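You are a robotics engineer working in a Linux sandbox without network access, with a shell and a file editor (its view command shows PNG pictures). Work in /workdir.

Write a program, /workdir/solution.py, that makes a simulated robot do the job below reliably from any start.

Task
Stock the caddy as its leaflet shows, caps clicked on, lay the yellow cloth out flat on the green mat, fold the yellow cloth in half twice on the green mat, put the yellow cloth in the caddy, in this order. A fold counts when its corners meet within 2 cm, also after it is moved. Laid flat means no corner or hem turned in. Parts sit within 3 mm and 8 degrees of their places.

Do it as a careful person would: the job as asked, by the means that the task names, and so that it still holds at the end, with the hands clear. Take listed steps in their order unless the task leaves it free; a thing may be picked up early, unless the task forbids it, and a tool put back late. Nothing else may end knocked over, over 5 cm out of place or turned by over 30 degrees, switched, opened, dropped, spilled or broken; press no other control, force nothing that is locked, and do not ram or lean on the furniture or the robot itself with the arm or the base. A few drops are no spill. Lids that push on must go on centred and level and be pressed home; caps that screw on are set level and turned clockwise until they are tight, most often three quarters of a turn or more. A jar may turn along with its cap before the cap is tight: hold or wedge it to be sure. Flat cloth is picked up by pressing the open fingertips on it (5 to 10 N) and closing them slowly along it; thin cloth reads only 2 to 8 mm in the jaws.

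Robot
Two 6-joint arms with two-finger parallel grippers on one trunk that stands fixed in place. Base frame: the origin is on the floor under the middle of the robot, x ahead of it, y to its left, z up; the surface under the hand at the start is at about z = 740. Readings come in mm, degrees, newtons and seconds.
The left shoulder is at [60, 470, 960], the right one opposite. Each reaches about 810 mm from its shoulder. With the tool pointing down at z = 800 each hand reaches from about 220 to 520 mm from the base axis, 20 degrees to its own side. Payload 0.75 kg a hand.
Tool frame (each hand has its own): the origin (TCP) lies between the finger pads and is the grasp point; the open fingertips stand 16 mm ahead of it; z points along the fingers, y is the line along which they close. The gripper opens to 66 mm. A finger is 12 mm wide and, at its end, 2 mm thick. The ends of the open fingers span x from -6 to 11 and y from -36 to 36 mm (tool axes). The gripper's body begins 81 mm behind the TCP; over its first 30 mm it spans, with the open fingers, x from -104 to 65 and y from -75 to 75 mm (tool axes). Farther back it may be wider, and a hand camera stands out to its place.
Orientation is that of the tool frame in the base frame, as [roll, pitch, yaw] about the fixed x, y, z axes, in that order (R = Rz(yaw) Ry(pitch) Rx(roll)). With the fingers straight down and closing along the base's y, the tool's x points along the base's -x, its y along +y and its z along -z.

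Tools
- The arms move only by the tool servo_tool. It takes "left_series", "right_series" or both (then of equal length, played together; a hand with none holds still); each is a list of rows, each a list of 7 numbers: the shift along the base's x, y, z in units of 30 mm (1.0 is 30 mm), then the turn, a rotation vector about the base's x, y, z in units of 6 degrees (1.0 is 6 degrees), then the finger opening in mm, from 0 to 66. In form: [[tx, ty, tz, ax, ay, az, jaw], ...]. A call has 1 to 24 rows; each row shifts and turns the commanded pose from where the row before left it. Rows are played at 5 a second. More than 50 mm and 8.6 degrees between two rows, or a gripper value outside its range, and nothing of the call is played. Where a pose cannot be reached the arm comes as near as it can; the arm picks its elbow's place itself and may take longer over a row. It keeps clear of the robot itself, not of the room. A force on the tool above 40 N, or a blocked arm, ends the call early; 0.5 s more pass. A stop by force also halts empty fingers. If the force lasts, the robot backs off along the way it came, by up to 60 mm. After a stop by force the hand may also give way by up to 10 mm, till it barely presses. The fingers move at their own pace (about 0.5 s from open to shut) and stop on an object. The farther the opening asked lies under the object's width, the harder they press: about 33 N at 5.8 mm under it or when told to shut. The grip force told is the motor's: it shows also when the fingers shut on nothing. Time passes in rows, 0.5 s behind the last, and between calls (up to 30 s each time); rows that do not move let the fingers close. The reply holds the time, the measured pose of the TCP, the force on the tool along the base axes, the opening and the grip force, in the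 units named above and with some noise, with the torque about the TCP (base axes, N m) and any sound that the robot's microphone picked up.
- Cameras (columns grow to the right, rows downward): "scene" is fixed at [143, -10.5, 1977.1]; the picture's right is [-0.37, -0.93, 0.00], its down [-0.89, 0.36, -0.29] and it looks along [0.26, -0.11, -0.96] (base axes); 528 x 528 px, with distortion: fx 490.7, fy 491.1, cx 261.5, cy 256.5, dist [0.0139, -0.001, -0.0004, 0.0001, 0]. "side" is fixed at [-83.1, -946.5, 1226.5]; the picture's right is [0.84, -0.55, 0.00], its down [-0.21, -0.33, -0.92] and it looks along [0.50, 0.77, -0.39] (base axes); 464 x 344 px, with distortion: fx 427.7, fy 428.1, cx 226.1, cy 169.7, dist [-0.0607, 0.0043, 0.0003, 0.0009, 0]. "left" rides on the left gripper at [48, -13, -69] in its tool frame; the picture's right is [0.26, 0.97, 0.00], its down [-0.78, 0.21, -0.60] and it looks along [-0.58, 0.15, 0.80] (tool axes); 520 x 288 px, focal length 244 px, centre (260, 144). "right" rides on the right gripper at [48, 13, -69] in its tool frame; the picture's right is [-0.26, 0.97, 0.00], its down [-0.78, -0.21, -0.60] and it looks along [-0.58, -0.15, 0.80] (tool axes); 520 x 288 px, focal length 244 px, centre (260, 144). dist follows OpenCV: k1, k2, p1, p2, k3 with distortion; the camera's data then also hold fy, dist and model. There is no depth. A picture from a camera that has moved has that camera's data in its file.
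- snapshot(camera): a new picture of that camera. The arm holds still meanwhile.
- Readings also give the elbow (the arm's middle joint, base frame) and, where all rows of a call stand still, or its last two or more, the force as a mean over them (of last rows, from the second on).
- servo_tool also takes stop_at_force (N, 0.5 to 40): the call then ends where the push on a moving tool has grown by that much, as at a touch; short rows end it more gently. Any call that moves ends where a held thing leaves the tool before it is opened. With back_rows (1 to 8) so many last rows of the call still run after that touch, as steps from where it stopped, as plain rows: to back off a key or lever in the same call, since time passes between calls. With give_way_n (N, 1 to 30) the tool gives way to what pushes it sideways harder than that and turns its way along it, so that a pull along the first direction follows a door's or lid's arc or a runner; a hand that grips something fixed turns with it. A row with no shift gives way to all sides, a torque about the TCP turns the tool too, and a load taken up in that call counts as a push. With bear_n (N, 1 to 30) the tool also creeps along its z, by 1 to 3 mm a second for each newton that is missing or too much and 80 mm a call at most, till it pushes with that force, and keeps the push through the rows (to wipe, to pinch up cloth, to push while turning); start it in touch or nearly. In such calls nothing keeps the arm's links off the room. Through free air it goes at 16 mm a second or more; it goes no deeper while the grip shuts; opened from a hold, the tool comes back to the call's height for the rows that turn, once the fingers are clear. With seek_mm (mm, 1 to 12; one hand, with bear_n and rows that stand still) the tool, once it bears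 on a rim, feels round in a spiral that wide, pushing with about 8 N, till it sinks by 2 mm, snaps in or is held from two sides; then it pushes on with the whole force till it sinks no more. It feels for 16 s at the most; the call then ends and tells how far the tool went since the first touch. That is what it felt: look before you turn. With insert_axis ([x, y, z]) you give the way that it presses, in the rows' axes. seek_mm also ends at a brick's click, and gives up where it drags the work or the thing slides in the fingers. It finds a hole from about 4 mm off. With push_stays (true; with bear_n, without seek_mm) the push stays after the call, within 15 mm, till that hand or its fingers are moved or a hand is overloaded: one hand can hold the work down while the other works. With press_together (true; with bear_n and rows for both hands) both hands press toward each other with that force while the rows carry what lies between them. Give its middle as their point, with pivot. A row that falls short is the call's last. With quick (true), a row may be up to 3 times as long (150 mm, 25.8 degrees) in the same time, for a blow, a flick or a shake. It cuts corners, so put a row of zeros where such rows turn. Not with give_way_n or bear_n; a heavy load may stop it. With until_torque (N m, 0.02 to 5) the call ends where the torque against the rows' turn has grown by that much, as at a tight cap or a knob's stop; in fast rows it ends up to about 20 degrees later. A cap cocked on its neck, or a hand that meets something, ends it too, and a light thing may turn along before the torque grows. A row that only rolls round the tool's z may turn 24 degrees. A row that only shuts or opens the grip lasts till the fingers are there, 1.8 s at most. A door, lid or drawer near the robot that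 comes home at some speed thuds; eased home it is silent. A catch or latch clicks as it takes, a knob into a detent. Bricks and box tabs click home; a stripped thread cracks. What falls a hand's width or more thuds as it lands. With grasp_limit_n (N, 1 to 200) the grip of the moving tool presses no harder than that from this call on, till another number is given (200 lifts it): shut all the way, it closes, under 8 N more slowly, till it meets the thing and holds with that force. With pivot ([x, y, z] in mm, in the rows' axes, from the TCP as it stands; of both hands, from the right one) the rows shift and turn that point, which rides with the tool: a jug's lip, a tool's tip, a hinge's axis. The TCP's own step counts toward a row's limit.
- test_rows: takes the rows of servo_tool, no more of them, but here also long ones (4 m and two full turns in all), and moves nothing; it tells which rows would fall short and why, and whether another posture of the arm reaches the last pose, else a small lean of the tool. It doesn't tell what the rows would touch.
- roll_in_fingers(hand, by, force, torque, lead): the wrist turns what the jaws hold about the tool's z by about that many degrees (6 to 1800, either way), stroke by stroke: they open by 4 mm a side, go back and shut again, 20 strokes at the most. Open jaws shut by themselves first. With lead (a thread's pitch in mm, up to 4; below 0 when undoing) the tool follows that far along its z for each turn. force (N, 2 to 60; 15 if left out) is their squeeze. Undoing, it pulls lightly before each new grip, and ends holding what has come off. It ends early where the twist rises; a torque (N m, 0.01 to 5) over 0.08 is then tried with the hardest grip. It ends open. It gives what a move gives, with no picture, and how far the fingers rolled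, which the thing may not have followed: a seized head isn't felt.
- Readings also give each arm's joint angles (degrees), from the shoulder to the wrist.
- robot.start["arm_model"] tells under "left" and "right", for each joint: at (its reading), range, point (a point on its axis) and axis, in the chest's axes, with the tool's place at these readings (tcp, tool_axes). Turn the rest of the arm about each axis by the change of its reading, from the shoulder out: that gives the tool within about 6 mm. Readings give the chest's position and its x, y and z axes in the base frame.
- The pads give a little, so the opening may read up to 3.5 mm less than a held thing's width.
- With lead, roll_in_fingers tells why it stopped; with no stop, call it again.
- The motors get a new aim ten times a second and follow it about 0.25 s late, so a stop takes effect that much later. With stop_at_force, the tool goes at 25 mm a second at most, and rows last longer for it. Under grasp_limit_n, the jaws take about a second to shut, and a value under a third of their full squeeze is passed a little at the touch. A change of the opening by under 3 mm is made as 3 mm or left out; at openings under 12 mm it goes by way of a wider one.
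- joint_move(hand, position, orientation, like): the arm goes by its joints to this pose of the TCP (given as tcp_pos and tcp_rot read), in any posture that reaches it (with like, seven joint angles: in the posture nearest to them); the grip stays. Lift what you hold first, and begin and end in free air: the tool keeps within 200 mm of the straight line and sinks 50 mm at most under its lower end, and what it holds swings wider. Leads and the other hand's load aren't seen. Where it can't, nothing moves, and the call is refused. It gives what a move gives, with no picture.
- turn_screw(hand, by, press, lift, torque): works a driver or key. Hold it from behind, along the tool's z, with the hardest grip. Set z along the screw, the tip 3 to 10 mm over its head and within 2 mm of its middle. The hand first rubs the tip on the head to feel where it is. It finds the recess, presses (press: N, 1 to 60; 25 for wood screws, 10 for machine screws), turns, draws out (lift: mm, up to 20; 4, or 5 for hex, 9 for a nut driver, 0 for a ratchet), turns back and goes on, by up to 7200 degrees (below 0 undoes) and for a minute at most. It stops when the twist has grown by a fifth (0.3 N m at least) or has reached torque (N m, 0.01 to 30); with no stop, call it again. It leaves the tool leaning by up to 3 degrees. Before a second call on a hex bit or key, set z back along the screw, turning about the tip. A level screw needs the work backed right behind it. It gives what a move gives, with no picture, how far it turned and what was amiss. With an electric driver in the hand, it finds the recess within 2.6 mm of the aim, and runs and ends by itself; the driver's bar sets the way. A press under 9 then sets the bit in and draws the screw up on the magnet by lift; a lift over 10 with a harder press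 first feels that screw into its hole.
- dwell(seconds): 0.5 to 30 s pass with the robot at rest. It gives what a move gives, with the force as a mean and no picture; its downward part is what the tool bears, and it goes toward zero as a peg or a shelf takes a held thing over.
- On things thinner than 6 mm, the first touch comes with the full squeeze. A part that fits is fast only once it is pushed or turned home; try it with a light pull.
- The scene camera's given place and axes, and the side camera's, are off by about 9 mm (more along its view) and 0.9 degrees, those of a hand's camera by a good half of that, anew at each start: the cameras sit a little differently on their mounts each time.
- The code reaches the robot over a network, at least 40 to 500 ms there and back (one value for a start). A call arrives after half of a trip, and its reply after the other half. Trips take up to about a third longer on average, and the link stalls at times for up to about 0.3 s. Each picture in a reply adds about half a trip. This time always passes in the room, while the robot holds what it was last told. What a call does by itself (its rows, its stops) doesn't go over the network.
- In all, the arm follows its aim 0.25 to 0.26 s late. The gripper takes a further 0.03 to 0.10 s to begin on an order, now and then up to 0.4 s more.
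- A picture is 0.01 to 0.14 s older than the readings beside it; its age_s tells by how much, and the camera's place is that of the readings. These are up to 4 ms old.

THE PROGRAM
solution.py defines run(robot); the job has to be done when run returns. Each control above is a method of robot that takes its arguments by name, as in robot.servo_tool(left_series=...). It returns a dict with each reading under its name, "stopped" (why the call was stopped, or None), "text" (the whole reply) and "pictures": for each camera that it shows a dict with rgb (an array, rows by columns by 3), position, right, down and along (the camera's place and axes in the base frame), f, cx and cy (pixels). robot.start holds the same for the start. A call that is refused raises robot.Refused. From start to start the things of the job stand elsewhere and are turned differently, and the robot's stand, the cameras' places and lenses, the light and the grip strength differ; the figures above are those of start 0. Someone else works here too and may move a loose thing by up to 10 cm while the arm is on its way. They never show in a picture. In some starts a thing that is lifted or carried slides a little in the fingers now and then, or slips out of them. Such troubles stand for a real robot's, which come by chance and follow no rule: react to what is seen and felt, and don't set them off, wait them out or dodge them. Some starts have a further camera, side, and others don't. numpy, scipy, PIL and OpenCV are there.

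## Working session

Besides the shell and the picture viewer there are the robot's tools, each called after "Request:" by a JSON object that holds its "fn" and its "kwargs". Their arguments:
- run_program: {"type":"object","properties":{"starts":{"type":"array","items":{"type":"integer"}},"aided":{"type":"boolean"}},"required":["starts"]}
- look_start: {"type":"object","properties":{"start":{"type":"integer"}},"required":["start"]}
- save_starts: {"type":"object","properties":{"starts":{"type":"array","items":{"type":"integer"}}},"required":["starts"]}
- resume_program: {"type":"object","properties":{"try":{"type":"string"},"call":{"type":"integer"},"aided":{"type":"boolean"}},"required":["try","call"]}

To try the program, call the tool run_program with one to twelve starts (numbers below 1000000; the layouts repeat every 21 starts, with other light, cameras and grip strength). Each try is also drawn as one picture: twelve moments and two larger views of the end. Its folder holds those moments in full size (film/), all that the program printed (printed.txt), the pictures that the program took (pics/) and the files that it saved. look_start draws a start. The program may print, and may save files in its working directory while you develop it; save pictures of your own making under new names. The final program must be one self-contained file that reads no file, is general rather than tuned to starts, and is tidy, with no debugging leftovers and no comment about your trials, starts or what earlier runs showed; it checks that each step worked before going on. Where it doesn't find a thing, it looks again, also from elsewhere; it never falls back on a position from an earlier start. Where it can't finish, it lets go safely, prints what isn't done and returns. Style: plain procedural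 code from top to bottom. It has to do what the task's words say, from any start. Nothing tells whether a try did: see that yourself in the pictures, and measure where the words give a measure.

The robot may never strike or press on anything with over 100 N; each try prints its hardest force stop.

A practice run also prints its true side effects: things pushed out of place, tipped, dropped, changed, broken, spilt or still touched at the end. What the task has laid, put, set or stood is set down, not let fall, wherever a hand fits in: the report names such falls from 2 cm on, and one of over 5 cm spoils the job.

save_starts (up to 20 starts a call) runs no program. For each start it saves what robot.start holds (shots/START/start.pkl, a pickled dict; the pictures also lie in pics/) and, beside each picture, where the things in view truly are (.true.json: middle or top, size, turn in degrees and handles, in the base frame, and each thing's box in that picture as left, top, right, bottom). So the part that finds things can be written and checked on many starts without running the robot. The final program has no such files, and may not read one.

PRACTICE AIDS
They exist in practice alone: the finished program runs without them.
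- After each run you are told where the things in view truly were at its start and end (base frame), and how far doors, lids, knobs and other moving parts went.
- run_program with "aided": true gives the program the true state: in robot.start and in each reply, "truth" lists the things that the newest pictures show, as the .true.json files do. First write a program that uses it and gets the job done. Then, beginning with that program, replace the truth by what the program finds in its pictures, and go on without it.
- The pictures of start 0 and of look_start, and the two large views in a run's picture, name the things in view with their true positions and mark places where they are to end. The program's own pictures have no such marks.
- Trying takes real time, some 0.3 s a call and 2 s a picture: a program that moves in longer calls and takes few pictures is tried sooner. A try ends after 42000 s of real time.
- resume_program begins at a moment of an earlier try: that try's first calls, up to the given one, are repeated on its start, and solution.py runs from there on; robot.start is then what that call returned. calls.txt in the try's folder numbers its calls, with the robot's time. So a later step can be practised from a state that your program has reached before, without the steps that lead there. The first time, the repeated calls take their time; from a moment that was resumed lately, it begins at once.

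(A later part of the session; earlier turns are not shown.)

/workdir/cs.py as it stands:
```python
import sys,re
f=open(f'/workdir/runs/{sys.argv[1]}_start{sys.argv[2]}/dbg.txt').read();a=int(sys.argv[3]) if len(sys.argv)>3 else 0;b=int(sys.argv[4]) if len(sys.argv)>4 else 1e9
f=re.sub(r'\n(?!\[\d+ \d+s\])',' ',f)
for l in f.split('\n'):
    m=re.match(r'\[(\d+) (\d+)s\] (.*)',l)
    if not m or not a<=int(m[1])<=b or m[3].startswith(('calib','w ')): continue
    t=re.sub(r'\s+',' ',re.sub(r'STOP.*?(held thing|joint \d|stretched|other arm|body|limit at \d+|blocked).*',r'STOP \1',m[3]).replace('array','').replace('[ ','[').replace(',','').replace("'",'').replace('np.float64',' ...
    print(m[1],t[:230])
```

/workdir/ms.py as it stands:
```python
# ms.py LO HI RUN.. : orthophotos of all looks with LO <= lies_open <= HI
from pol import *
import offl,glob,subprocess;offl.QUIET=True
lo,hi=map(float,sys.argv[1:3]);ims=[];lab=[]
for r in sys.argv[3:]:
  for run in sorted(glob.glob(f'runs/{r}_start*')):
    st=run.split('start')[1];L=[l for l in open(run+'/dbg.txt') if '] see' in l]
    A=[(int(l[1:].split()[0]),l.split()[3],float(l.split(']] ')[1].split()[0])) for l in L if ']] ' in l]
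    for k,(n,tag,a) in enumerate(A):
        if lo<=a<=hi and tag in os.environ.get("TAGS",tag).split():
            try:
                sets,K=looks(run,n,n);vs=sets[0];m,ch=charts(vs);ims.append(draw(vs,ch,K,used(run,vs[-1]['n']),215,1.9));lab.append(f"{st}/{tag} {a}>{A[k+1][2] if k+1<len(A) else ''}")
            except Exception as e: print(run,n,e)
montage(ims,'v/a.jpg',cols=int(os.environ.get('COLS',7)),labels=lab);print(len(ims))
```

View /workdir/v/b.jpg

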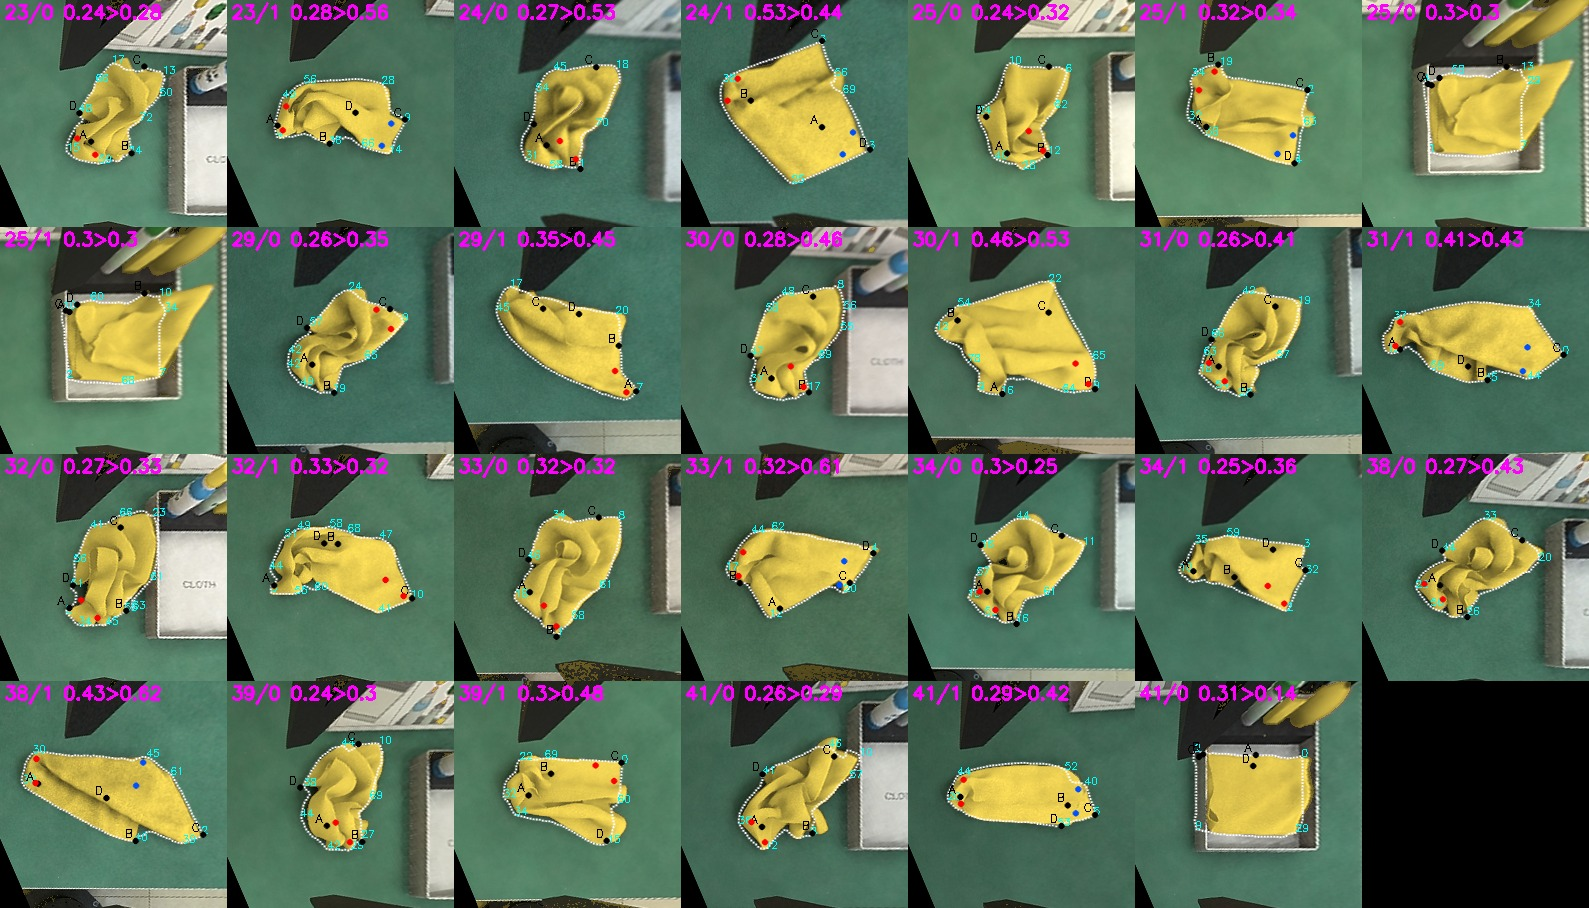

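View /workdir/v/a.jpg

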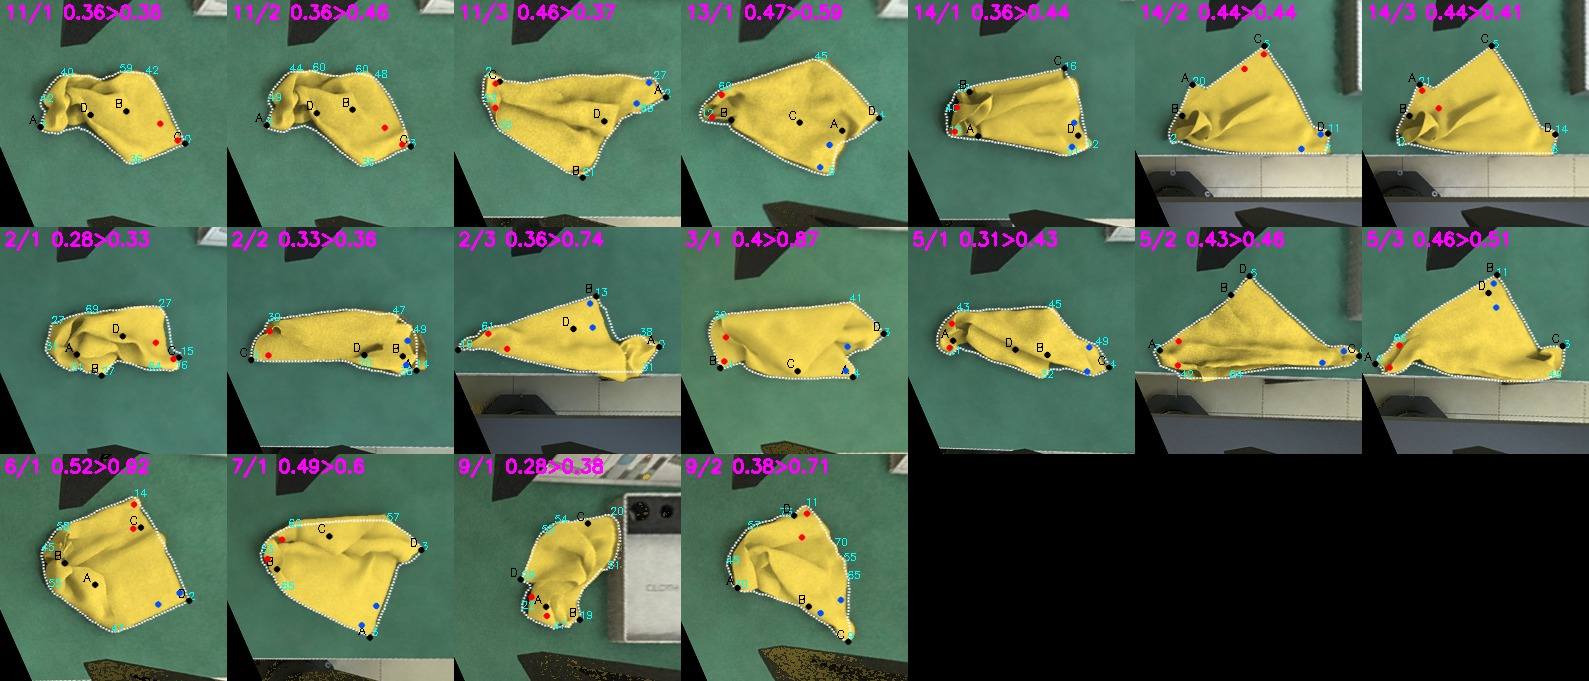

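```bash
cd /workdir && COLS=7 python3 ms.py 0.9 1.0 022 032; cat > t31.py <<'E'
import sys,re,glob,subprocess,numpy as np
def arr(s): return np.array([[float(v) for v in c.split()] for c in s.strip('[]').split('|')])
for spec in sys.argv[1:]:
    run,st=spec.split(':')
    out=subprocess.run(['python3','cs.py',run,st],capture_output=True,text=True).stdout.split('\n');c=None;line=spec+' '
    for l in out:
        m=re.match(r'(\d+) (see \d+|gave up|FOLD\d|END) (\[\[.*\]\]) ([\d.]+) ([\d.]+)',l)
        if m:
            if m[2].startswith('FOLD'): break
            c=arr(m[3]);line+=f' |{m[2][4:]}:{m[4]}'
        elif c is not None and ' pinch ' in l:
            for h,p,w in re.findall(r'(left|right) \(\[(.*?)\]\) ([\d.]+)',l):
                D=np.linalg.norm(c[:,:2]-np.array(p.split(),float)[:2],axis=1);line+=f' {"ABCD"[D.argmin()]}{D.min():.0f}w{w}'
        elif ' slid ' in l: line+=' s'
    print(line)
E
python3 t31.py 022:3 022:6 022:13 022:7 022:5 022:9 022:14 032:25 032:30 032:39 032:41
```

```text
30
022:3  |0:0.27 A44w11.9 |1:0.4 B39w3.1 A38w2.6 |2:0.87 s |3:0.99 B140w2.6 A147w2.6
022:6  |0:0.29 A43w4.0 |1:0.52 C30w9.5 D38w2.5 |2:0.92 s |3:0.98 C147w2.5 D148w2.5
022:13  |0:0.3 A41w3.1 |1:0.47 B39w3.1 A55w3.5 |2:0.59 C37w2.4 D34w4.9 |3:0.89 s |4:0.98 C145w2.4 A145w2.4
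022:7  |0:0.3 B42w4.0 |1:0.49 B43w7.0 A39w2.2 |2:0.6 C67w3.7 B41w2.2 |3:0.59 D34w2.2 A37w7.3 |4:0.86 s |5:0.98 D147w2.6 A143w2.4
022:5  |0:0.28 A19w3.4 |1:0.31 A11w2.2 C48w2.2 |2:0.43 A40w7.3 C53w2.8 |3:0.46 A40w2.8 D11w3.1 |4:0.51 A82w4.2 C37w2.0 |5:0.52 A72w3.1 C45w1.7 |6:0.4 A45w1.7 D28w2.8 |7:0.91 s |8:0.99 A27w3.4 D41w2.2 | up:0.71
022:9  |0:0.28 B40w0.0 |1:0.28 A8w8.8 |2:0.38 D24w2.8 B41w2.4 |3:0.71 A40w3.1 C37w2.8 |4:0.5 A45w9.4 B27w2.4 |5:0.86 s |6:0.98 B35w2.4 C48w2.4 |7:0.86 s |8:0.95 A34w6.6 D31w2.4 | up:0.86
022:14  |0:0.26 A29w2.6 |1:0.36 A53w10.7 D14w3.2 |2:0.44 |3:0.44 A44w2.3 |4:0.41 B71w7.0 A83w11.9 |5:0.49 B65w2.9 A39w2.9 |6:0.62 C35w2.6 D39w2.6 |7:0.87 s |8:1.0 B147w2.6 D148w2.6
032:25  |0:0.24 B47w9.4 |1:0.32 B35w10.1 D39w2.3 |2:0.34 D47w5.5 |3:0.35 D36w1.8 C22w2.1 |4:0.49 C9w2.6 |5:0.33 A42w15.9 D33w11.4 |6:0.86 s |7:0.99 s |8:0.95 s |9:0.99 C40w2.1 B41w2.1 |10:0.94 s |11:0.99 s |12:1.0 C145w2.6 B147w2.6
032:30  |0:0.28 A47w5.4 |1:0.46 D34w2.4 |2:0.53 D18w7.5 C29w2.1 |3:0.91 s |4:0.96 s |5:0.96 s |6:0.97 D42w2.4 C38w2.4 |7:0.81 s |8:0.92 s |9:0.91 A37w2.7 |10:0.41 C36w2.7 |11:0.33 C25w6.3 D40w7.2 |12:0.38 B18w11.4 |:0.41
032:39  |0:0.24 A22w10.6 |1:0.3 C38w2.9 |2:0.48 C36w3.2 A78w2.9 s C33w0.0 |3:0.42 C49w2.9 A82w2.9 |4:0.39 D28w2.6 |5:0.46 D14w2.9 A48w2.2 |6:0.54 D34w2.9 B74w2.2 |7:0.52 A33w2.6 |8:0.35 A24w2.2 B39w2.6 |9:0.89 s |10:0.97 s |11:0.95 s |12:0.98 A12w3.2 B27w2.6 |:0.82
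032:41  |0:0.26 A21w11.9 |1:0.29 A16w11.1 B20w0.0 B28w4.9 |2:0.42 B21w2.7 |3:0.45 D50w5.4 C33w2.4 |4:0.79 s |5:0.93 s |6:0.93 s |7:0.96 D39w2.4 C36w2.4 |8:0.86 s |9:0.99 s |10:0.99 A138w2.4 B145w2.4
```

View /workdir/v/a.jpg

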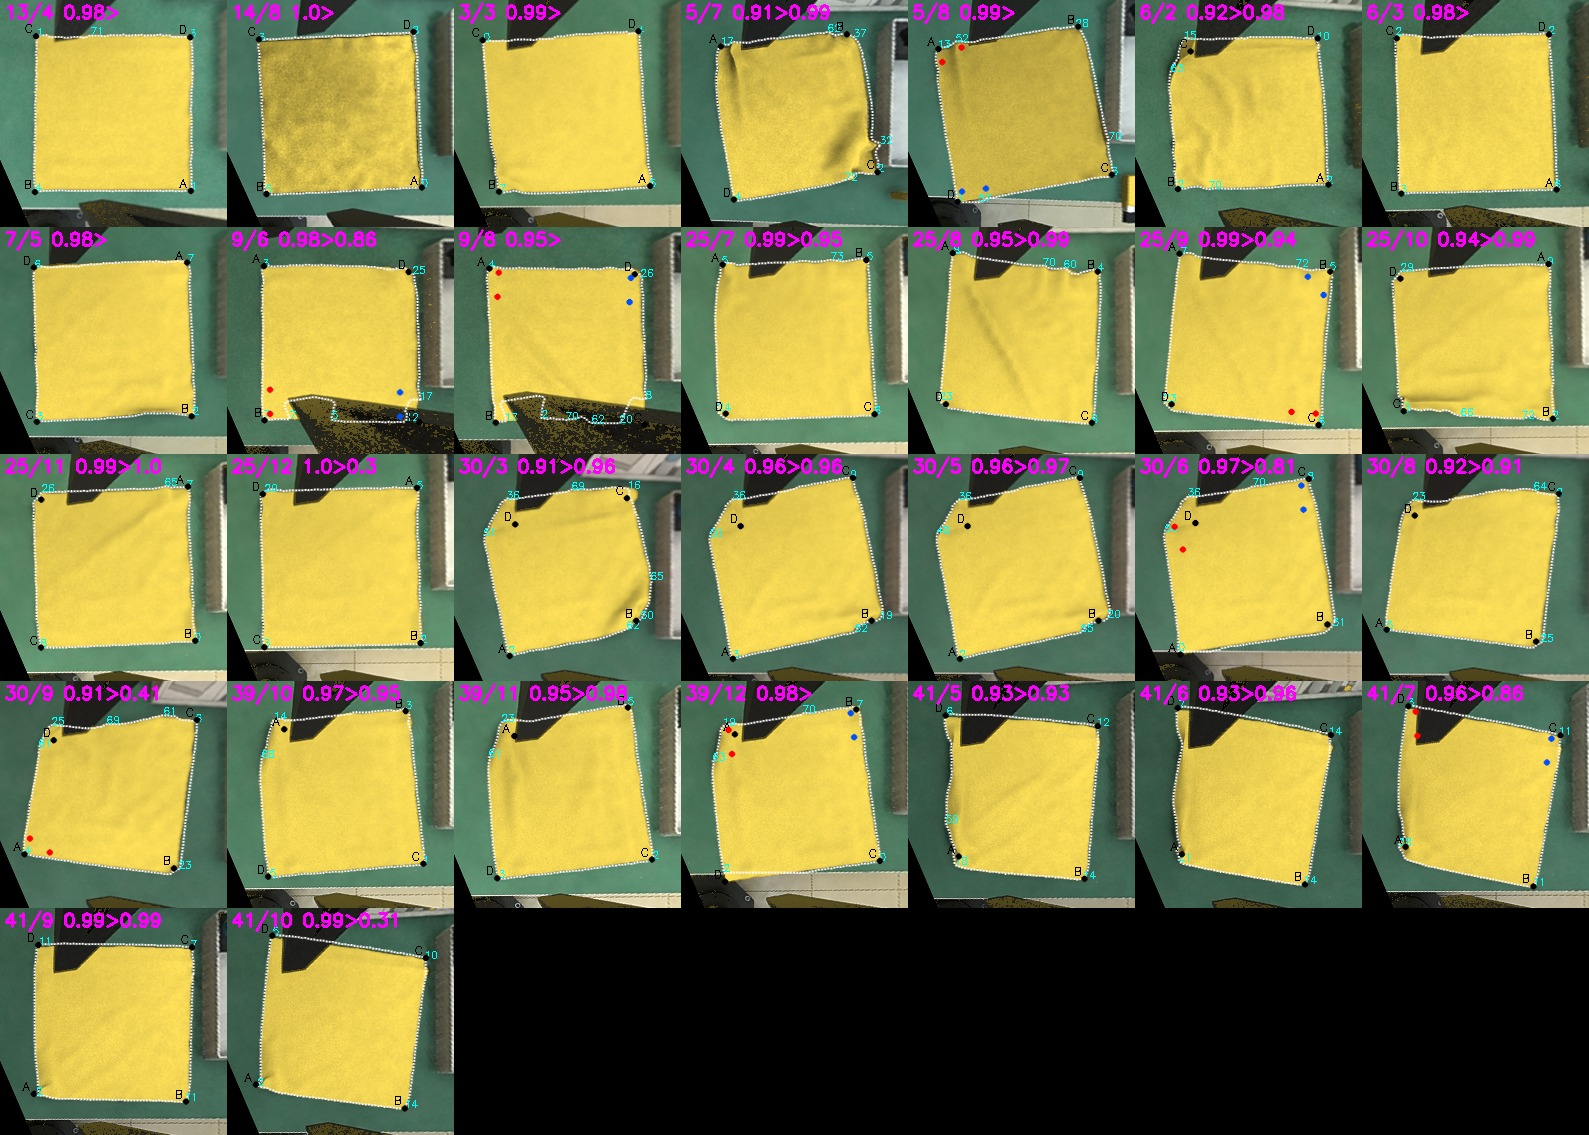

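```bash
cd /workdir
cat src/kin.py src/survey.py; grep -n "def strain" -A16 src/*.py; grep -n "def clearance" -B22 -A22 src/stock.py; grep -n "def radial" -A4 src/*.py
```

```text
import numpy as np
import cv2
from scipy import ndimage
from scipy.optimize import least_squares
from scipy.spatial.transform import Rotation

# Lengths are in mm and angles in degrees. A pose is a pair (position, rotation matrix).

HANDS = ("left", "right")
TABLE = 740.0
UP = np.array([0.0, 0.0, 1.0])
SHOULDER = {"left": np.array([60.0, 470.0, 960.0]), "right": np.array([60.0, -470.0, 960.0])}
UPPER_ARM = np.array([59.55, 0.0, 300.0])
FOREARM = 300.0
HAND_LENGTH = 199.7
FLANGE_TO_TOOL = np.array([[0.0, 0, 1], [0, 1, 0], [-1, 0, 0]])
JOINT_LOW = np.array([-170, -100, 20, -170, -100, -170])
JOINT_HIGH = np.array([170, 67, 172, 170, 122, 170])
OPEN = 66.0
TIP = 16.0

S = {}  # what the program knows at the moment: readings, commands, calibration, places of things


# ---------------------------------------------------------------- geometry and kinematics

def unit(v):
    return np.asarray(v, float) / max(np.linalg.norm(v), 1e-9)


def wrap(angle):
    return (angle + 180.0) % 360.0 - 180.0


def heading(v):
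    return np.degrees(np.arctan2(v[1], v[0]))


def towards(angle):
    return np.array([np.cos(np.radians(angle)), np.sin(np.radians(angle)), 0.0])


def at(xy, z):
    return np.array([xy[0], xy[1], z], float)


def turn(vector):
    return cv2.Rodrigues(np.radians(np.asarray(vector, float)))[0]


def turn_vector(R):
    return Rotation.from_matrix(R).as_rotvec(degrees=True)


def tool_frame(azimuth, lean, roll=0.0):
    """Fingers leaning from straight down towards azimuth; without roll they close along a level line."""
    return turn([0, 0, azimuth]) @ turn([0, -lean, 0]) @ turn([0, 0, roll]) @ np.diag([-1.0, 1, -1])


def chain(hand, q):
    """Axes of the six joints, a point on each, and the tool's pose."""
    R = turn([0, 0, q[0]])
    axes = [UP, R[:, 1], R[:, 1]]
    elbow = SHOULDER[hand] + R @ turn([0, q[1], 0]) @ UPPER_ARM
    R = R @ turn([0, q[1] + q[2] - 90, 0])
    wrist = elbow + FOREARM * R[:, 0]
    axes.append(R[:, 0])
    R = R @ turn([q[3], 0, 0])
    axes.append(R[:, 1])
    R = R @ turn([0, q[4], 0]) @ turn([q[5], 0, 0])
    axes.append(R[:, 0])
    points = [SHOULDER[hand], SHOULDER[hand], elbow, wrist, wrist, wrist]
    return np.array(axes), np.array(points), (wrist + HAND_LENGTH * R[:, 0], R @ FLANGE_TO_TOOL)


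def joints_for(hand, pose, near=None):
    """Joint angles for a pose, elbow up, with the wrist turned nearest to `near`."""
    p, R = pose
    d = p - HAND_LENGTH * R[:, 2] - SHOULDER[hand]
    upper, span = np.linalg.norm(UPPER_ARM), np.linalg.norm(d)
    rise = np.degrees(np.arctan2(d[2], np.hypot(d[0], d[1])))
    at_shoulder = np.degrees(np.arccos(np.clip((upper**2 + span**2 - FOREARM**2) / (2 * upper * span), -1, 1)))
    at_wrist = np.degrees(np.arccos(np.clip((FOREARM**2 + span**2 - upper**2) / (2 * FOREARM * span), -1, 1)))
    q0 = heading(d)
    q1 = np.degrees(np.arctan2(UPPER_ARM[2], UPPER_ARM[0])) - rise - at_shoulder
    q2 = at_wrist - rise + 90 - q1
    M = (turn([0, 0, q0]) @ turn([0, at_wrist - rise, 0])).T @ R @ FLANGE_TO_TOOL.T
    q3, q5 = np.degrees([np.arctan2(M[1, 0], -M[2, 0]), np.arctan2(M[0, 1], M[0, 2])])
    q4 = np.degrees(np.arccos(np.clip(M[0, 0], -1, 1)))
    options = [np.array([q0, q1, q2, q3, q4, q5]), np.array([q0, q1, q2, q3 + 180, -q4, q5 + 180])]
    if near is None:
        options[1][3:] = wrap(options[1][3:])
        return min(options, key=lambda q: abs(q[3]))
    return min((near + wrap(q - near) for q in options), key=lambda q: np.abs(q - near).sum())


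def within_limits(hand, q):
    read = q - S["model"][hand][:6]
    return bool(np.all(read >= JOINT_LOW) and np.all(read <= JOINT_HIGH))


def blend(a, b, s):
    return a[0] + s * (b[0] - a[0]), turn(s * turn_vector(b[1] @ a[1].T)) @ a[1]

# ---------------------------------------------------------------- looking round

PARKED = {"left": (np.array([375.0, 430, 1010]), tool_frame(-15, 0)),
          "right": (np.array([375.0, -480, 1010]), tool_frame(0, 0))}
# Views of the caddy: azimuth from the line from the shoulder, lean, distance, and the point looked at (caddy's x).
CALIBRATION_VIEWS = {"right": [(-20, 0, 440, 0), (-55, 0, 400, 0), (-25, 15, 300, 80), (10, 20, 320, 70),
                               (30, 0, 360, 20), (-5, -20, 380, 0)],
                     "left": [(0, 8, 450, 0), (-30, 15, 420, 0), (-8, 28, 390, 20), (9, 12, 420, 40)]}


def radial(hand, point):
    return heading(point[:2] - SHOULDER[hand][:2])


def viewpoint(hand, target, azimuth, lean, distance, lowest=905.0):
    """A reachable pose from which the hand's camera has `target` between the fingers."""
    camera = camera_in_tool(hand)
    for _ in range(30):
        pose = pose_with(camera["t"] + distance * camera["R"][:, 2], target, tool_frame(azimuth, lean))
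        if pose[0][2] < lowest:
            distance += 12
        elif np.linalg.norm(pose[0] - HAND_LENGTH * pose[1][:, 2] - SHOULDER[hand]) > 575:
            lean, distance = lean + 2, distance + 4
        elif pose[0][0] < 270 or not reachable(hand, pose):
            lean -= 3
        else:
            break
    return pose


def look_from(hand, pose):
    swing({hand: pose}, OPEN)
    return look(hand)


def calibrate(hand, free_caddy):
    views = []
    for azimuth, lean, distance, x in CALIBRATION_VIEWS[hand]:
        target = from_caddy(np.array([x, 0.0, 10.0]))
        views.append(look_from(hand, viewpoint(hand, target, radial(hand, target) + azimuth, lean, distance)))
        if free_caddy and len(views) == 1:
            S["caddy"] = search_caddy(views[0])[0]
    return calibrate_from(hand, views, free_caddy)
src/stock.py:51:def strain(hand, pose):
src/stock.py-52-    """How awkward a pose is for an arm: 0 when easy, over 100 when out of the question."""
src/stock.py-53-    q, span = joints_at(hand, pose), wrist_span(hand, pose)
src/stock.py-54-    return (200 * (not within_limits(hand, q) or span > 594) + max(0, span - 560) / 4 + max(0, 30 - abs(q[4]))
src/stock.py-55-            + max(0, abs(q[3]) - 40) / 4 + max(0, abs(q[5]) - 110) / 4)
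src/stock.py-56-
src/stock.py-57-
src/stock.py-58-def would_reach(hand, poses):
src/stock.py-59-    last, rows = tool_pose(hand), []
src/stock.py-60-    for pose in poses:
src/stock.py-61-        rows.append([*((pose[0] - last[0]) / 30).tolist(), *(turn_vector(pose[1] @ last[1].T) / 6).tolist(), OPEN])
src/stock.py-62-        last = pose
src/stock.py-63-    return not any("fall short" in key for key in call("test_rows", **{hand + "_series": rows}))
src/stock.py-64-
src/stock.py-65-
src/stock.py-66-def grip_pose(name, foot, azimuth, lean):
src/stock.py-67-    return pose_with(PAD, foot + GRIP_HEIGHT[name] * UP, tool_frame(azimuth, lean))
16-
17-def seat_of(name):
18-    return from_caddy(np.array([*HOLES[CLOSES.get(name, name)], SEAT_HEIGHT[name]], float))
19-
20-
21-def grip_width(name, across=0):
22-    if name == "brush":
23-        return 2 * (section(name, 50)[0] if across else BRUSH_HALF_WIDTH)
24-    return 2 * section(name, GRIP_HEIGHT[name])[0]
25-
26-
27-def gripper_pieces(opening):
28-    """Points all over each finger and each block of the gripper's body, in the tool's frame."""
29-    fingers = [np.array([[x, side * (opening / 2 + share * min(2 + 0.48 * d, 23)), TIP - d] for d in range(0, 85, 4)
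30-                         for x in np.linspace(max(-0.42 * d, -29), min(10 + 0.27 * d, 27), 3 + d // 10)
31-                         for share in (0.1, 1)]) for side in (-1, 1)]
32-    blocks = [(np.linspace(-32, 22, 5), np.linspace(-76, 76, 13), (-68, -97)),
33-              (np.linspace(35, 66, 3), np.linspace(-5, 28, 3), (-66, -90)),
34-              (np.linspace(-106, -40, 5), np.linspace(-48, 48, 7), (-92, -135))]
35-    return fingers + [np.vstack([grid(xs, ys, z) for z in zs]) for xs, ys, zs in blocks]
36-
37-
38:def clearance(points, but=None):
39-    """The least distance from these points to the caddy, its leaflet and the parts."""
40-    local = to_caddy(points)
41-    gaps = [np.max(np.abs(local) - CADDY_HIGH, 1), S["leaflet"] + 0.3 * local[:, 2] - points[:, 0]]
42-    for name, foot in [*S["feet"].items(), *((name, seat_of(name)) for name in S["seated"])]:
43-        if name not in (but, CLOSES.get(but)):
44-            heights, radii, _ = zip(*PROFILES[name])
45-            z = points[:, 2] - foot[2]
46-            radius = BRUSH_HALF_WIDTH if name == "brush" else np.interp(z, heights, radii)
47-            gaps.append(np.maximum(np.linalg.norm((points - foot)[:, :2], axis=1) - radius, z - heights[-1]))
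48-    return np.min(gaps)
49-
50-
51-def strain(hand, pose):
52-    """How awkward a pose is for an arm: 0 when easy, over 100 when out of the question."""
53-    q, span = joints_at(hand, pose), wrist_span(hand, pose)
54-    return (200 * (not within_limits(hand, q) or span > 594) + max(0, span - 560) / 4 + max(0, 30 - abs(q[4]))
55-            + max(0, abs(q[3]) - 40) / 4 + max(0, abs(q[5]) - 110) / 4)
56-
57-
58-def would_reach(hand, poses):
59-    last, rows = tool_pose(hand), []
60-    for pose in poses:
src/survey.py:12:def radial(hand, point):
src/survey.py-13-    return heading(point[:2] - SHOULDER[hand][:2])
src/survey.py-14-
src/survey.py-15-
src/survey.py-16-def viewpoint(hand, target, azimuth, lean, distance, lowest=905.0):
```

```bash
cd /workdir && ls runs/022_start3 | head -20; ls exp; grep -n "def spread_cloth" -B150 -A50 runs/022_start3/solution.py 2>/dev/null | sed -n 1,215p
```

```text
calls.txt
dbg.txt
film
film.png
log.pkl
pics
printed.txt
solution.py
state.pkl
c1.py
c2.py
c3.py
c4.py
c5.py
c6.py
c7.py
c8.py
c9.py
cf.py
cl.py
cloth_021.py
cloth_022.py
e1.py
e2.py
e3.py
e4.py
e5.py
e6.py
e7.py
f2.py
f3.py
f4.py
f5.py
f6.py
f7.py
f8.py
f9.py
fold_021.py
fold_022.py
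g1.py
g2.py
lib0.py
tab.py
tr.py
1578-    lean = max(6, (110 - half) * 0.7)
1579-    return {hand: carried(hand, middle + side * half * towards(yaw + 90),
1580-                          turn(-tilt * towards(yaw + 90)) @ tool_frame(yaw - 87 * side, lean)) for hand, side in LEFTWARD.items()}
1581-
1582-
1583-def carry(stations, step=28):
1584-    """Leads both hands through stations, each of which has a pose for either."""
1585-    return follow({hand: [station[hand] for station in stations] for hand in HANDS}, step=step)
1586-
1587-
1588-def trail(end, direction, length, tilt=0):
1589-    """The way, with the fingers' tilt, that lays down what hangs so far from the fingertips and ends at a place."""
1590-    return [(end - back * length * direction + height * UP, share * tilt)
1591-            for back, height, share in ((1.1, length + 25, 0), (1.08, length, 0), (0.88, 0.82 * length, 0.3),
1592-                                        (0.45, 0.34 * length + 8, 0.8), (0.18, 0.1 * length + 16, 1), (0, 20, 1))]
1593-
1594-
1595-def set_down(hands):
1596-    """Lowers whatever these hands hold of the cloth onto the mat, and lets go."""
1597-    for hand in hands:
1598-        if holds(hand):
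1599-            (_, R), tip, goal = tool_pose(hand), tip_of(hand), on_mat(150, 280 + 70 * LEFTWARD[hand])
1600-            if tip[2] > TABLE + 30:
1601-                go(hand, *[carried(hand, at(goal, z), tool_frame(radial(hand, goal), 0)) for z in (max(tip[2], TABLE + 150), TABLE + 35)], step=28)
1602-        let_go([hand])
1603-        swing({hand: PARKED[hand]}, OPEN)
1604-
1605-
1606-# ---------------------------------------------------------------- spreading the cloth
1607-
1608-TOP_OPENING = 46.0
1609-
1610-
1611-def top_grip(hand, depth, tip, azimuth, turns):
1612-    """The cost and pose of the best pinch near a tip with both fingers well on the cloth, which takes its top layer."""
1613-    places, options = tip + grid(*[np.arange(-90, 91, 3)] * 2, 0), []
1614-    for by in turns:
1615-        ends = [side * TOP_OPENING / 2 * towards(azimuth + by + 90) for side in (-1, 1)]
1616-        costs = np.linalg.norm(places - tip, axis=1) + sum(4 * np.maximum(0, S["margin"] - depth(places + end)) for end in ends)
1617-        cost, lean = stance(hand, [places[costs.argmin()]], azimuth + by)
1618-        options.append((cost + abs(by) / 5 + (costs.min() - 45) / 3, tip_pose(places[costs.argmin()], azimuth + by, lean)))
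1619-    return min(options, key=lambda option: option[0])
1620-
1621-
1622-def hem_grip(hand, corner, along, outward):
1623-    """The cost and pose of a pinch across a hem near its corner, with one finger just off the cloth."""
1624-    place = corner + 22 * along - 19 * outward
1625-    cost, lean = stance(hand, [place], heading(along))
1626-    return cost, tip_pose(place, heading(along), lean)
1627-
1628-
1629-def tip_costs(outline, avoided):
1630-    """The outline's tips, each made the dearer the nearer it is to places that are to be avoided."""
1631-    return [(i, cost + sum(30 * ramp(np.linalg.norm((outline[i] - place)[:2]), 95, 65) for place in avoided)
1632-             + 25 * (outline[i, 0] < S["front"] + 6)) for i, cost in tips_of(outline)]
1633-
1634-
1635-def best_pair(chart, avoided):
1636-    """Grips for both hands at two tips, if possible the ends of a hem: cost, poses, opening, and if the hem is sure."""
1637-    outline, depth, pairs = outline_of(chart), depth_map(chart), []
1638-    tips = tip_costs(outline, avoided)
1639-    for a, cost_a in tips:
1640-        for b, cost_b in tips:
1641-            length = np.linalg.norm(outline[b] - outline[a])
1642-            if length > 190:
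1643-                off = np.cross(np.roll(outline, -a, 0)[:(b - a) % len(outline)] - outline[a], outline[b] - outline[a])[:, 2] / length
1644-                unlike_hem = 0.7 * off.max() - 0.15 * off.min() + 0.15 * abs(SIDE - length) + max(0, length - SIDE - 20)
1645-                pairs.append((cost_a + cost_b + min(unlike_hem, 60 + 0.15 * abs(400 - length)), a, b, length))
1646-    best = (300, None, None, False)
1647-    for cost, a, b, length in sorted(pairs)[:6]:
1648-        outward = np.cross(unit(outline[b] - outline[a]), UP)
1649-        sure = area_of(chart) > 0.8 and cost < 25 and abs(length - SIDE) < 14
1650-        for left, right in ((outline[a], outline[b]), (outline[b], outline[a])):
1651-            along = unit(right - left)
1652-            if cost < best[0] and along[1] < 0.2:
1653-                grips = {hand: hem_grip(hand, tip, side * along, outward) if sure else
1654-                         top_grip(hand, depth, tip, heading(side * along), range(-60, 61, 15))
1655-                         for (hand, side), tip in zip(LEFTWARD.items(), (left, right))}
1656-                poses = {hand: grip[1] for hand, grip in grips.items()}
1657-                total = cost + 0.5 * sum(grip[0] for grip in grips.values()) + 5 * max(0, 55 - hands_apart(poses))
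1658-                if total < best[0] and max(grip[0] for grip in grips.values()) < 150:
1659-                    best = total, poses, PINCH_OPENING if sure else TOP_OPENING, sure
1660-    return best
1661-
1662-
1663-def best_tip(chart, avoided):
1664-    """The cost, hand and pose for the tip of the cloth that is best taken by one hand."""
1665-    outline, depth, options = outline_of(chart), depth_map(chart), []
1666-    for i, cost in tip_costs(outline, avoided):
1667-        for hand in HANDS:
1668-            effort, pose = top_grip(hand, depth, outline[i], radial(hand, outline[i]), range(-80, 81, 20))
1669-            options.append((cost + 0.7 * effort + 60 * (hand == "right"), hand, pose))
1670-    return min(options, key=lambda option: option[0])
1671-
1672-
1673-def trail_out(hand):
1674-    """Lifts the cloth by the tip that one hand holds and trails it out on the mat beside the caddy."""
1675-    tip, R = tip_of(hand), tool_pose(hand)[1]
1676-    start = on_mat(125, max(165, -80 - S["caddy"][1]))
1677-    if hand == "left":
1678-        path = [place for place, _ in trail(start + 363 * towards(72), towards(72), 330)]
1679-    else:
1680-        path = [start + [60, 30, 220], start + [30, 90, 35]]
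1681-    poses = [carried(hand, place, tool_frame(radial(hand, place), 0)) for place in path]
1682-    return go(hand, carried(hand, tip + 70 * UP, R), carried(hand, at(tip, TABLE + 220), R), *poses, step=32) and holds(hand)
1683-
1684-
1685-def laying_way(direction, half):
1686-    """The stations that lay the cloth out along a direction, within reach and clear of the stocked caddy, or None."""
1687-    for travel in (145, 130, 115, 100):
1688-        for aside in int(max(281, 146 + half)) + np.arange(0, 40, 8):
1689-            way = [line_poses(place, 0, half) for place, _ in trail(on_mat(195 + travel * direction[0], aside), direction, 250)]
1690-            p, R = way[-1]["right"]
1691-            if R[2, 2] < -0.75 and clearance(GRIPPER @ R.T + p) > 11:
1692-                return way
1693-    return None
1694-
1695-
1696-def lay_out(middle, taut):
1697-    """Lifts the cloth with both hands and lays it out, the held edge first. Returns the way it went, or None."""
1698-    line, yaw, half = held_line()
1699-    away = (line - middle) @ towards(yaw) > 0
1700-    shift = on_mat(175, 285) - line
1701-    if not carry([line_poses(line + 60 * UP, yaw, half)]
1702-                 + [line_poses(line + share * shift + (100 + 230 * share**0.6) * UP, yaw * (1 - share), half)
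1703-                    for share in np.linspace(0.2, 1, 5)]):
1704-        return None
1705-    if not taut:
1706-        stretch()
1707-        half = held_line()[2]
1708-    direction = towards(0 if away and half < SIDE / 2 and laying_way(towards(0), half) else 180)
1709-    way = laying_way(direction, half)
1710-    return direction if way and carry(way, 26) and all(holds(hand) for hand in HANDS) else None
1711-
1712-
1713-def smooth(corners, direction):
1714-    """Draws the cloth against a direction by the two corners on that side, which pulls out the hem opposite."""
1715-    pair = sorted(sorted(corners, key=lambda corner: corner @ direction)[:2], key=lambda corner: -corner[1])
1716-    across, strokes = unit(pair[0] - pair[1]), {}
1717-    for (hand, side), corner in zip(LEFTWARD.items(), pair):
1718-        start = corner + 24 * direction - 22 * side * across
1719-        strokes[hand] = start, start - 55 * direction + 10 * side * across
1720-    slide(strokes)
1721-
1722-
1723-def is_flat(corners, flaw):
1724-    diagonals = np.linalg.norm(corners[:2] - corners[2:], axis=1)
1725-    return flaw < 8 and sides_of(corners).min() > SIDE - 13 and abs(diagonals[0] - diagonals[1]) < 22
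1726-
1727-
1728:def spread_cloth():
1729-    """Lays the cloth out flat. Returns its corners, with the views that show them."""
1730-    avoided, laid = [], None
1731-    for attempt in range(S["rounds"]):
1732-        views, middle = find_cloth()
1733-        chart = cloth_chart(views, middle, FLAT)
1734-        corners, flaw = rectangle_of(outline_of(chart))
1735-        report("see %d" % attempt); dbg("  area", round(area_of(chart), 2), "flaw", round(flaw, 1), sides_of(corners).round())
1736-        if is_flat(corners, flaw) and np.linalg.norm(middle - on_mat(185, 285)) < 70:
1737-            return corners, views
1738-        if laid is not None and area_of(chart) > 0.75 and sides_of(corners).min() > SIDE - 65:
1739-            smooth(corners, laid)
1740-            avoided, laid = [place - 40 * laid for place in avoided], None
1741-            continue
1742-        laid = None
1743-        if area_of(chart) < 0.8:
1744-            chart = cloth_chart(views, middle, HEAPED)
1745-        cost, poses, opening, taut = best_pair(chart, avoided) if attempt else (0, None, 0, False)
1746-        dbg("  hem", round(cost), taut)
1747-        if poses is None:
1748-            cost, hand, pose = best_tip(chart, avoided)
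1749-            poses, opening = {hand: pose}, TOP_OPENING
1750-        dbg("  grips", round(cost), [(h, (p + R @ FINGERTIP).round()[:2], round(heading(-R[:, 0]))) for h, (p, R) in poses.items()])
1751-        swing({hand: PARKED[hand] for hand in HANDS if hand not in poses})
1752-        if not hover(poses, opening):
1753-            avoided += [pose[0] for pose in poses.values()]
1754-            continue
1755-        if has_moved(views, middle, poses):
1756-            continue
1757-        if not (descend(hand, shifted(pose, 10 * UP), (30, 0)) and close_on_cloth(poses) if attempt == 0 and S["plain"] else pinch(poses)):
1758-            avoided += [pose[0] for hand, pose in poses.items() if not holds(hand)]
1759-            let_go(poses)
1760-            continue
1761-        laid = lay_out(middle, taut) if len(poses) == 2 else None
1762-        if laid is None and not (len(poses) == 1 and trail_out(*poses)):
1763-            dbg("fold: dropped", [reading(h, "gripper_width") for h in HANDS])
1764-            set_down(poses)
1765-            avoided = []
1766-            continue
1767-        avoided = [tip_of(hand) for hand in poses]
1768-        let_go(poses)
1769-    raise Stuck("the cloth could not be laid out flat")
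1770-
1771-
1772-# ---------------------------------------------------------------- folding the cloth
1773-
1774-def side_of(corners, azimuth):
1775-    """The middle of the side that faces an azimuth, and the direction from there into the cloth."""
1776-    middles = (corners + np.roll(corners, -1, 0)) / 2
1777-    i = np.argmax(middles @ towards(azimuth))
1778-    return middles[i], unit(middles[i - 2] - middles[i])
```

```bash
cd /workdir && for r in 029_start3 030_start6 035_start6 037_start6; do echo == $r; cut -c1-210 runs/$r/dbg.txt | tail -22; done; grep -n "def descend" -A14 src/stock.py; grep -n "def rise" -A10 src/stock.py
```

```text
== 029_start3
[5 168s] FOLD1 [[500, -131, 741], [496, 155, 744], [510, 167, 741], [506, -128, 742]] 0.51 756.0 [65.5, 65.5] 
[5 168s]   area 0.54 flaw 5.5 [150. 299. 147. 302.] [[355.0, -130.0], [505.0, -135.0], [511.0, 164.0], [364.0, 172.0]]
[13 185s] pinch [('left', array([433.3, 144.8, 741. ]), 3.6)] [14.0]
[13 185s] pinched [[499, -121, 741], [490, 166, 741], [483, 177, 744], [505, -115, 742]] 0.49 767.0 [3.6, 65.5] 
[18 188s] pulled [[487, 156, 741], [490, 448, 755], [496, 454, 774], [494, 164, 742]] 0.49 783.0 [3.1, 65.5] 
[21 191s] mid [[487, 157, 741], [474, 304, 822], [495, 287, 826], [494, 165, 742]] 0.34 846.0 [3.1, 65.5] 
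[24 194s] over [[487, 157, 741], [481, 214, 755], [499, 197, 760], [493, 165, 742]] 0.28 777.0 [3.1, 65.5] 
[27 197s] open [[487, 157, 741], [486, 213, 747], [498, 195, 748], [493, 165, 742]] 0.28 770.0 [14.1, 65.5] 
[28 198s] STOP None [('left hand out of reach, approached as far as the arm can', 'row 3 (row 3: joint 2 at its end (1 is at the shoulder); short by 10.0 mm and 0.0 degrees)')]
[30 198s] swept [[487, 157, 741], [491, 212, 746], [500, 195, 743], [493, 165, 742]] 0.28 762.0 [14.1, 65.5] 
[36 207s] FOLD2 [[487, 157, 741], [492, 213, 746], [500, 195, 743], [493, 165, 742]] 0.28 762.0 [66.0, 65.5] 
[36 207s]   area 0.3 flaw 5.3 [149. 170. 153. 158.] [[342.0, 169.0], [490.0, 157.0], [506.0, 326.0], [353.0, 327.0]]
== 030_start6
[5 162s] FOLD1 [[447, -130, 741], [451, 161, 741], [452, 167, 742], [450, -128, 744]] 0.51 752.0 [65.5, 65.5] 
[5 162s]   area 0.53 flaw 5.7 [146. 300. 149. 302.] [[305.0, -131.0], [451.0, -131.0], [455.0, 169.0], [306.0, 171.0]]
[13 178s] pinch [('left', array([381.4, 145.9, 742.1]), 4.8)] [12.8]
[13 178s] pinched [[444, -128, 741], [442, 164, 741], [443, 178, 745], [449, -115, 743]] 0.48 763.0 [4.8, 65.5] 
[18 183s] hang [[398, 337, 741], [329, 494, 842], [430, 468, 1014], [424, 410, 742]] 0.16 1027.0 [2.2, 65.5] 
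[21 188s] half [[398, 337, 741], [325, 278, 747], [443, 150, 842], [433, 355, 741]] 0.38 852.0 [2.2, 65.5] 
[24 191s] over [[398, 337, 741], [325, 279, 744], [423, 342, 754], [433, 355, 741]] 0.28 798.0 [2.2, 65.5] 
[27 193s] down [[398, 337, 741], [325, 279, 745], [438, 333, 752], [433, 355, 741]] 0.29 772.0 [2.2, 65.5] 
[35 203s] FOLD2 [[398, 337, 741], [324, 278, 745], [442, 333, 754], [433, 355, 741]] 0.29 772.0 [66.0, 65.5] 
[35 203s]   area 0.3 flaw 34.4 [158. 188. 148. 163.] [[324.0, 202.0], [482.0, 209.0], [418.0, 385.0], [273.0, 357.0]]
== 035_start6
[11 170s] trial left 4.5 2 20 lean 0 F [-3.9, 2.3, 6.5] [-6.4, 8.9, 9.4] tip [ -0.6 -19.3   2.4] [  3.8 -33.4   2.4] w 2.8 2.8 d [ 0.  7. 20. -1.] lifted z [ 1. 78. 87.  4.]
[24 193s] trial left 4.5 2 0 lean 10 F [-7.7, 5.1, 3.6] [3.8, -2.9, 8.2] tip [-16.4  -4.4   3. ] [-15.1  -3.5   3.2] w 3.0 3.0 d [ -8. -13. -22. -26.] lifted z [1. 1. 1. 1.]
[38 212s] trial right 22 2 24 lean 10 F [1.7, 0.9, 5.9] [-6.7, -8.3, 5.0] tip [ 3.2 19.5  9.9] [ 2.1 38.1  1. ] w 1.8 1.8 d [ 3.  0.  0. -1.] lifted z [1. 1. 1. 2.]
== 037_start6
[8 175s] pinched [[446, -129, 741], [438, 166, 741], [448, 173, 755], [450, -119, 743]] 0.48 760.0 [2.5, 65.5] 
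[8 175s] tip [  4.9 -20.1   2.6]
[12 181s] moved [[432, -7, 741], [440, 287, 741], [448, 297, 742], [438, 4, 743]] 0.5 759.0 [33.5, 65.5] 
[20 192s] pinched [[425, -5, 741], [440, 287, 741], [448, 297, 742], [433, 5, 743]] 0.49 756.0 [6.0, 65.5] 
[20 192s] tip [-2.4 23.9  5. ]
[26 195s] mid [[429, -5, 742], [440, 287, 741], [448, 297, 742], [405, 191, 783]] 0.43 822.0 [1.8, 65.5] 
[30 198s] over [[473, 103, 743], [440, 287, 741], [448, 297, 742], [431, 274, 748]] 0.34 772.0 [1.8, 65.5] 
[30 198s] tip [363.8 258.7 762.2]
[34 200s] open [[475, 104, 743], [440, 287, 741], [448, 297, 743], [431, 274, 749]] 0.34 770.0 [41.5, 65.5] 
[35 202s] away [[475, 104, 743], [440, 287, 741], [448, 297, 743], [431, 274, 749]] 0.34 770.0 [41.5, 65.5] 
[39 206s] FOLD2 [[475, 104, 743], [440, 287, 741], [448, 297, 743], [431, 274, 749]] 0.34 770.0 [66.0, 65.5] 
124:def descend(hand, pose, stages):
125-    """Comes down on a pose in stages, each of which puts right what the last one missed."""
126-    for height in stages:
127-        if not go(hand, shifted(pose, height * UP), step=26):
128-            return False
129-    return True
130-
131-
132-def pick_part(name, attempt):
133-    """Takes a standing part. Returns its pose in the tool's frame and the yaw it is to get, or None."""
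134-    foot = S["feet"][name]
135-    middle = foot + height_of(name) / 2 * UP
136-    azimuth, least = radial("right", foot) + (0, 30, -30)[attempt % 3], max(0.38 - 0.04 * attempt, 0.26)
137-    first = look_from("right", viewpoint("right", middle, azimuth, 5, 200, 890))
138-    foot, score = search_part(name, [first], foot, 15)
118:def rise(hand, z):
119-    pose = tool_pose(hand)
120-    if pose[0][2] < z:
121-        go(hand, (at(pose[0], z), pose[1]))
122-
123-
124-def descend(hand, pose, stages):
125-    """Comes down on a pose in stages, each of which puts right what the last one missed."""
126-    for height in stages:
127-        if not go(hand, shifted(pose, height * UP), step=26):
128-            return False
```

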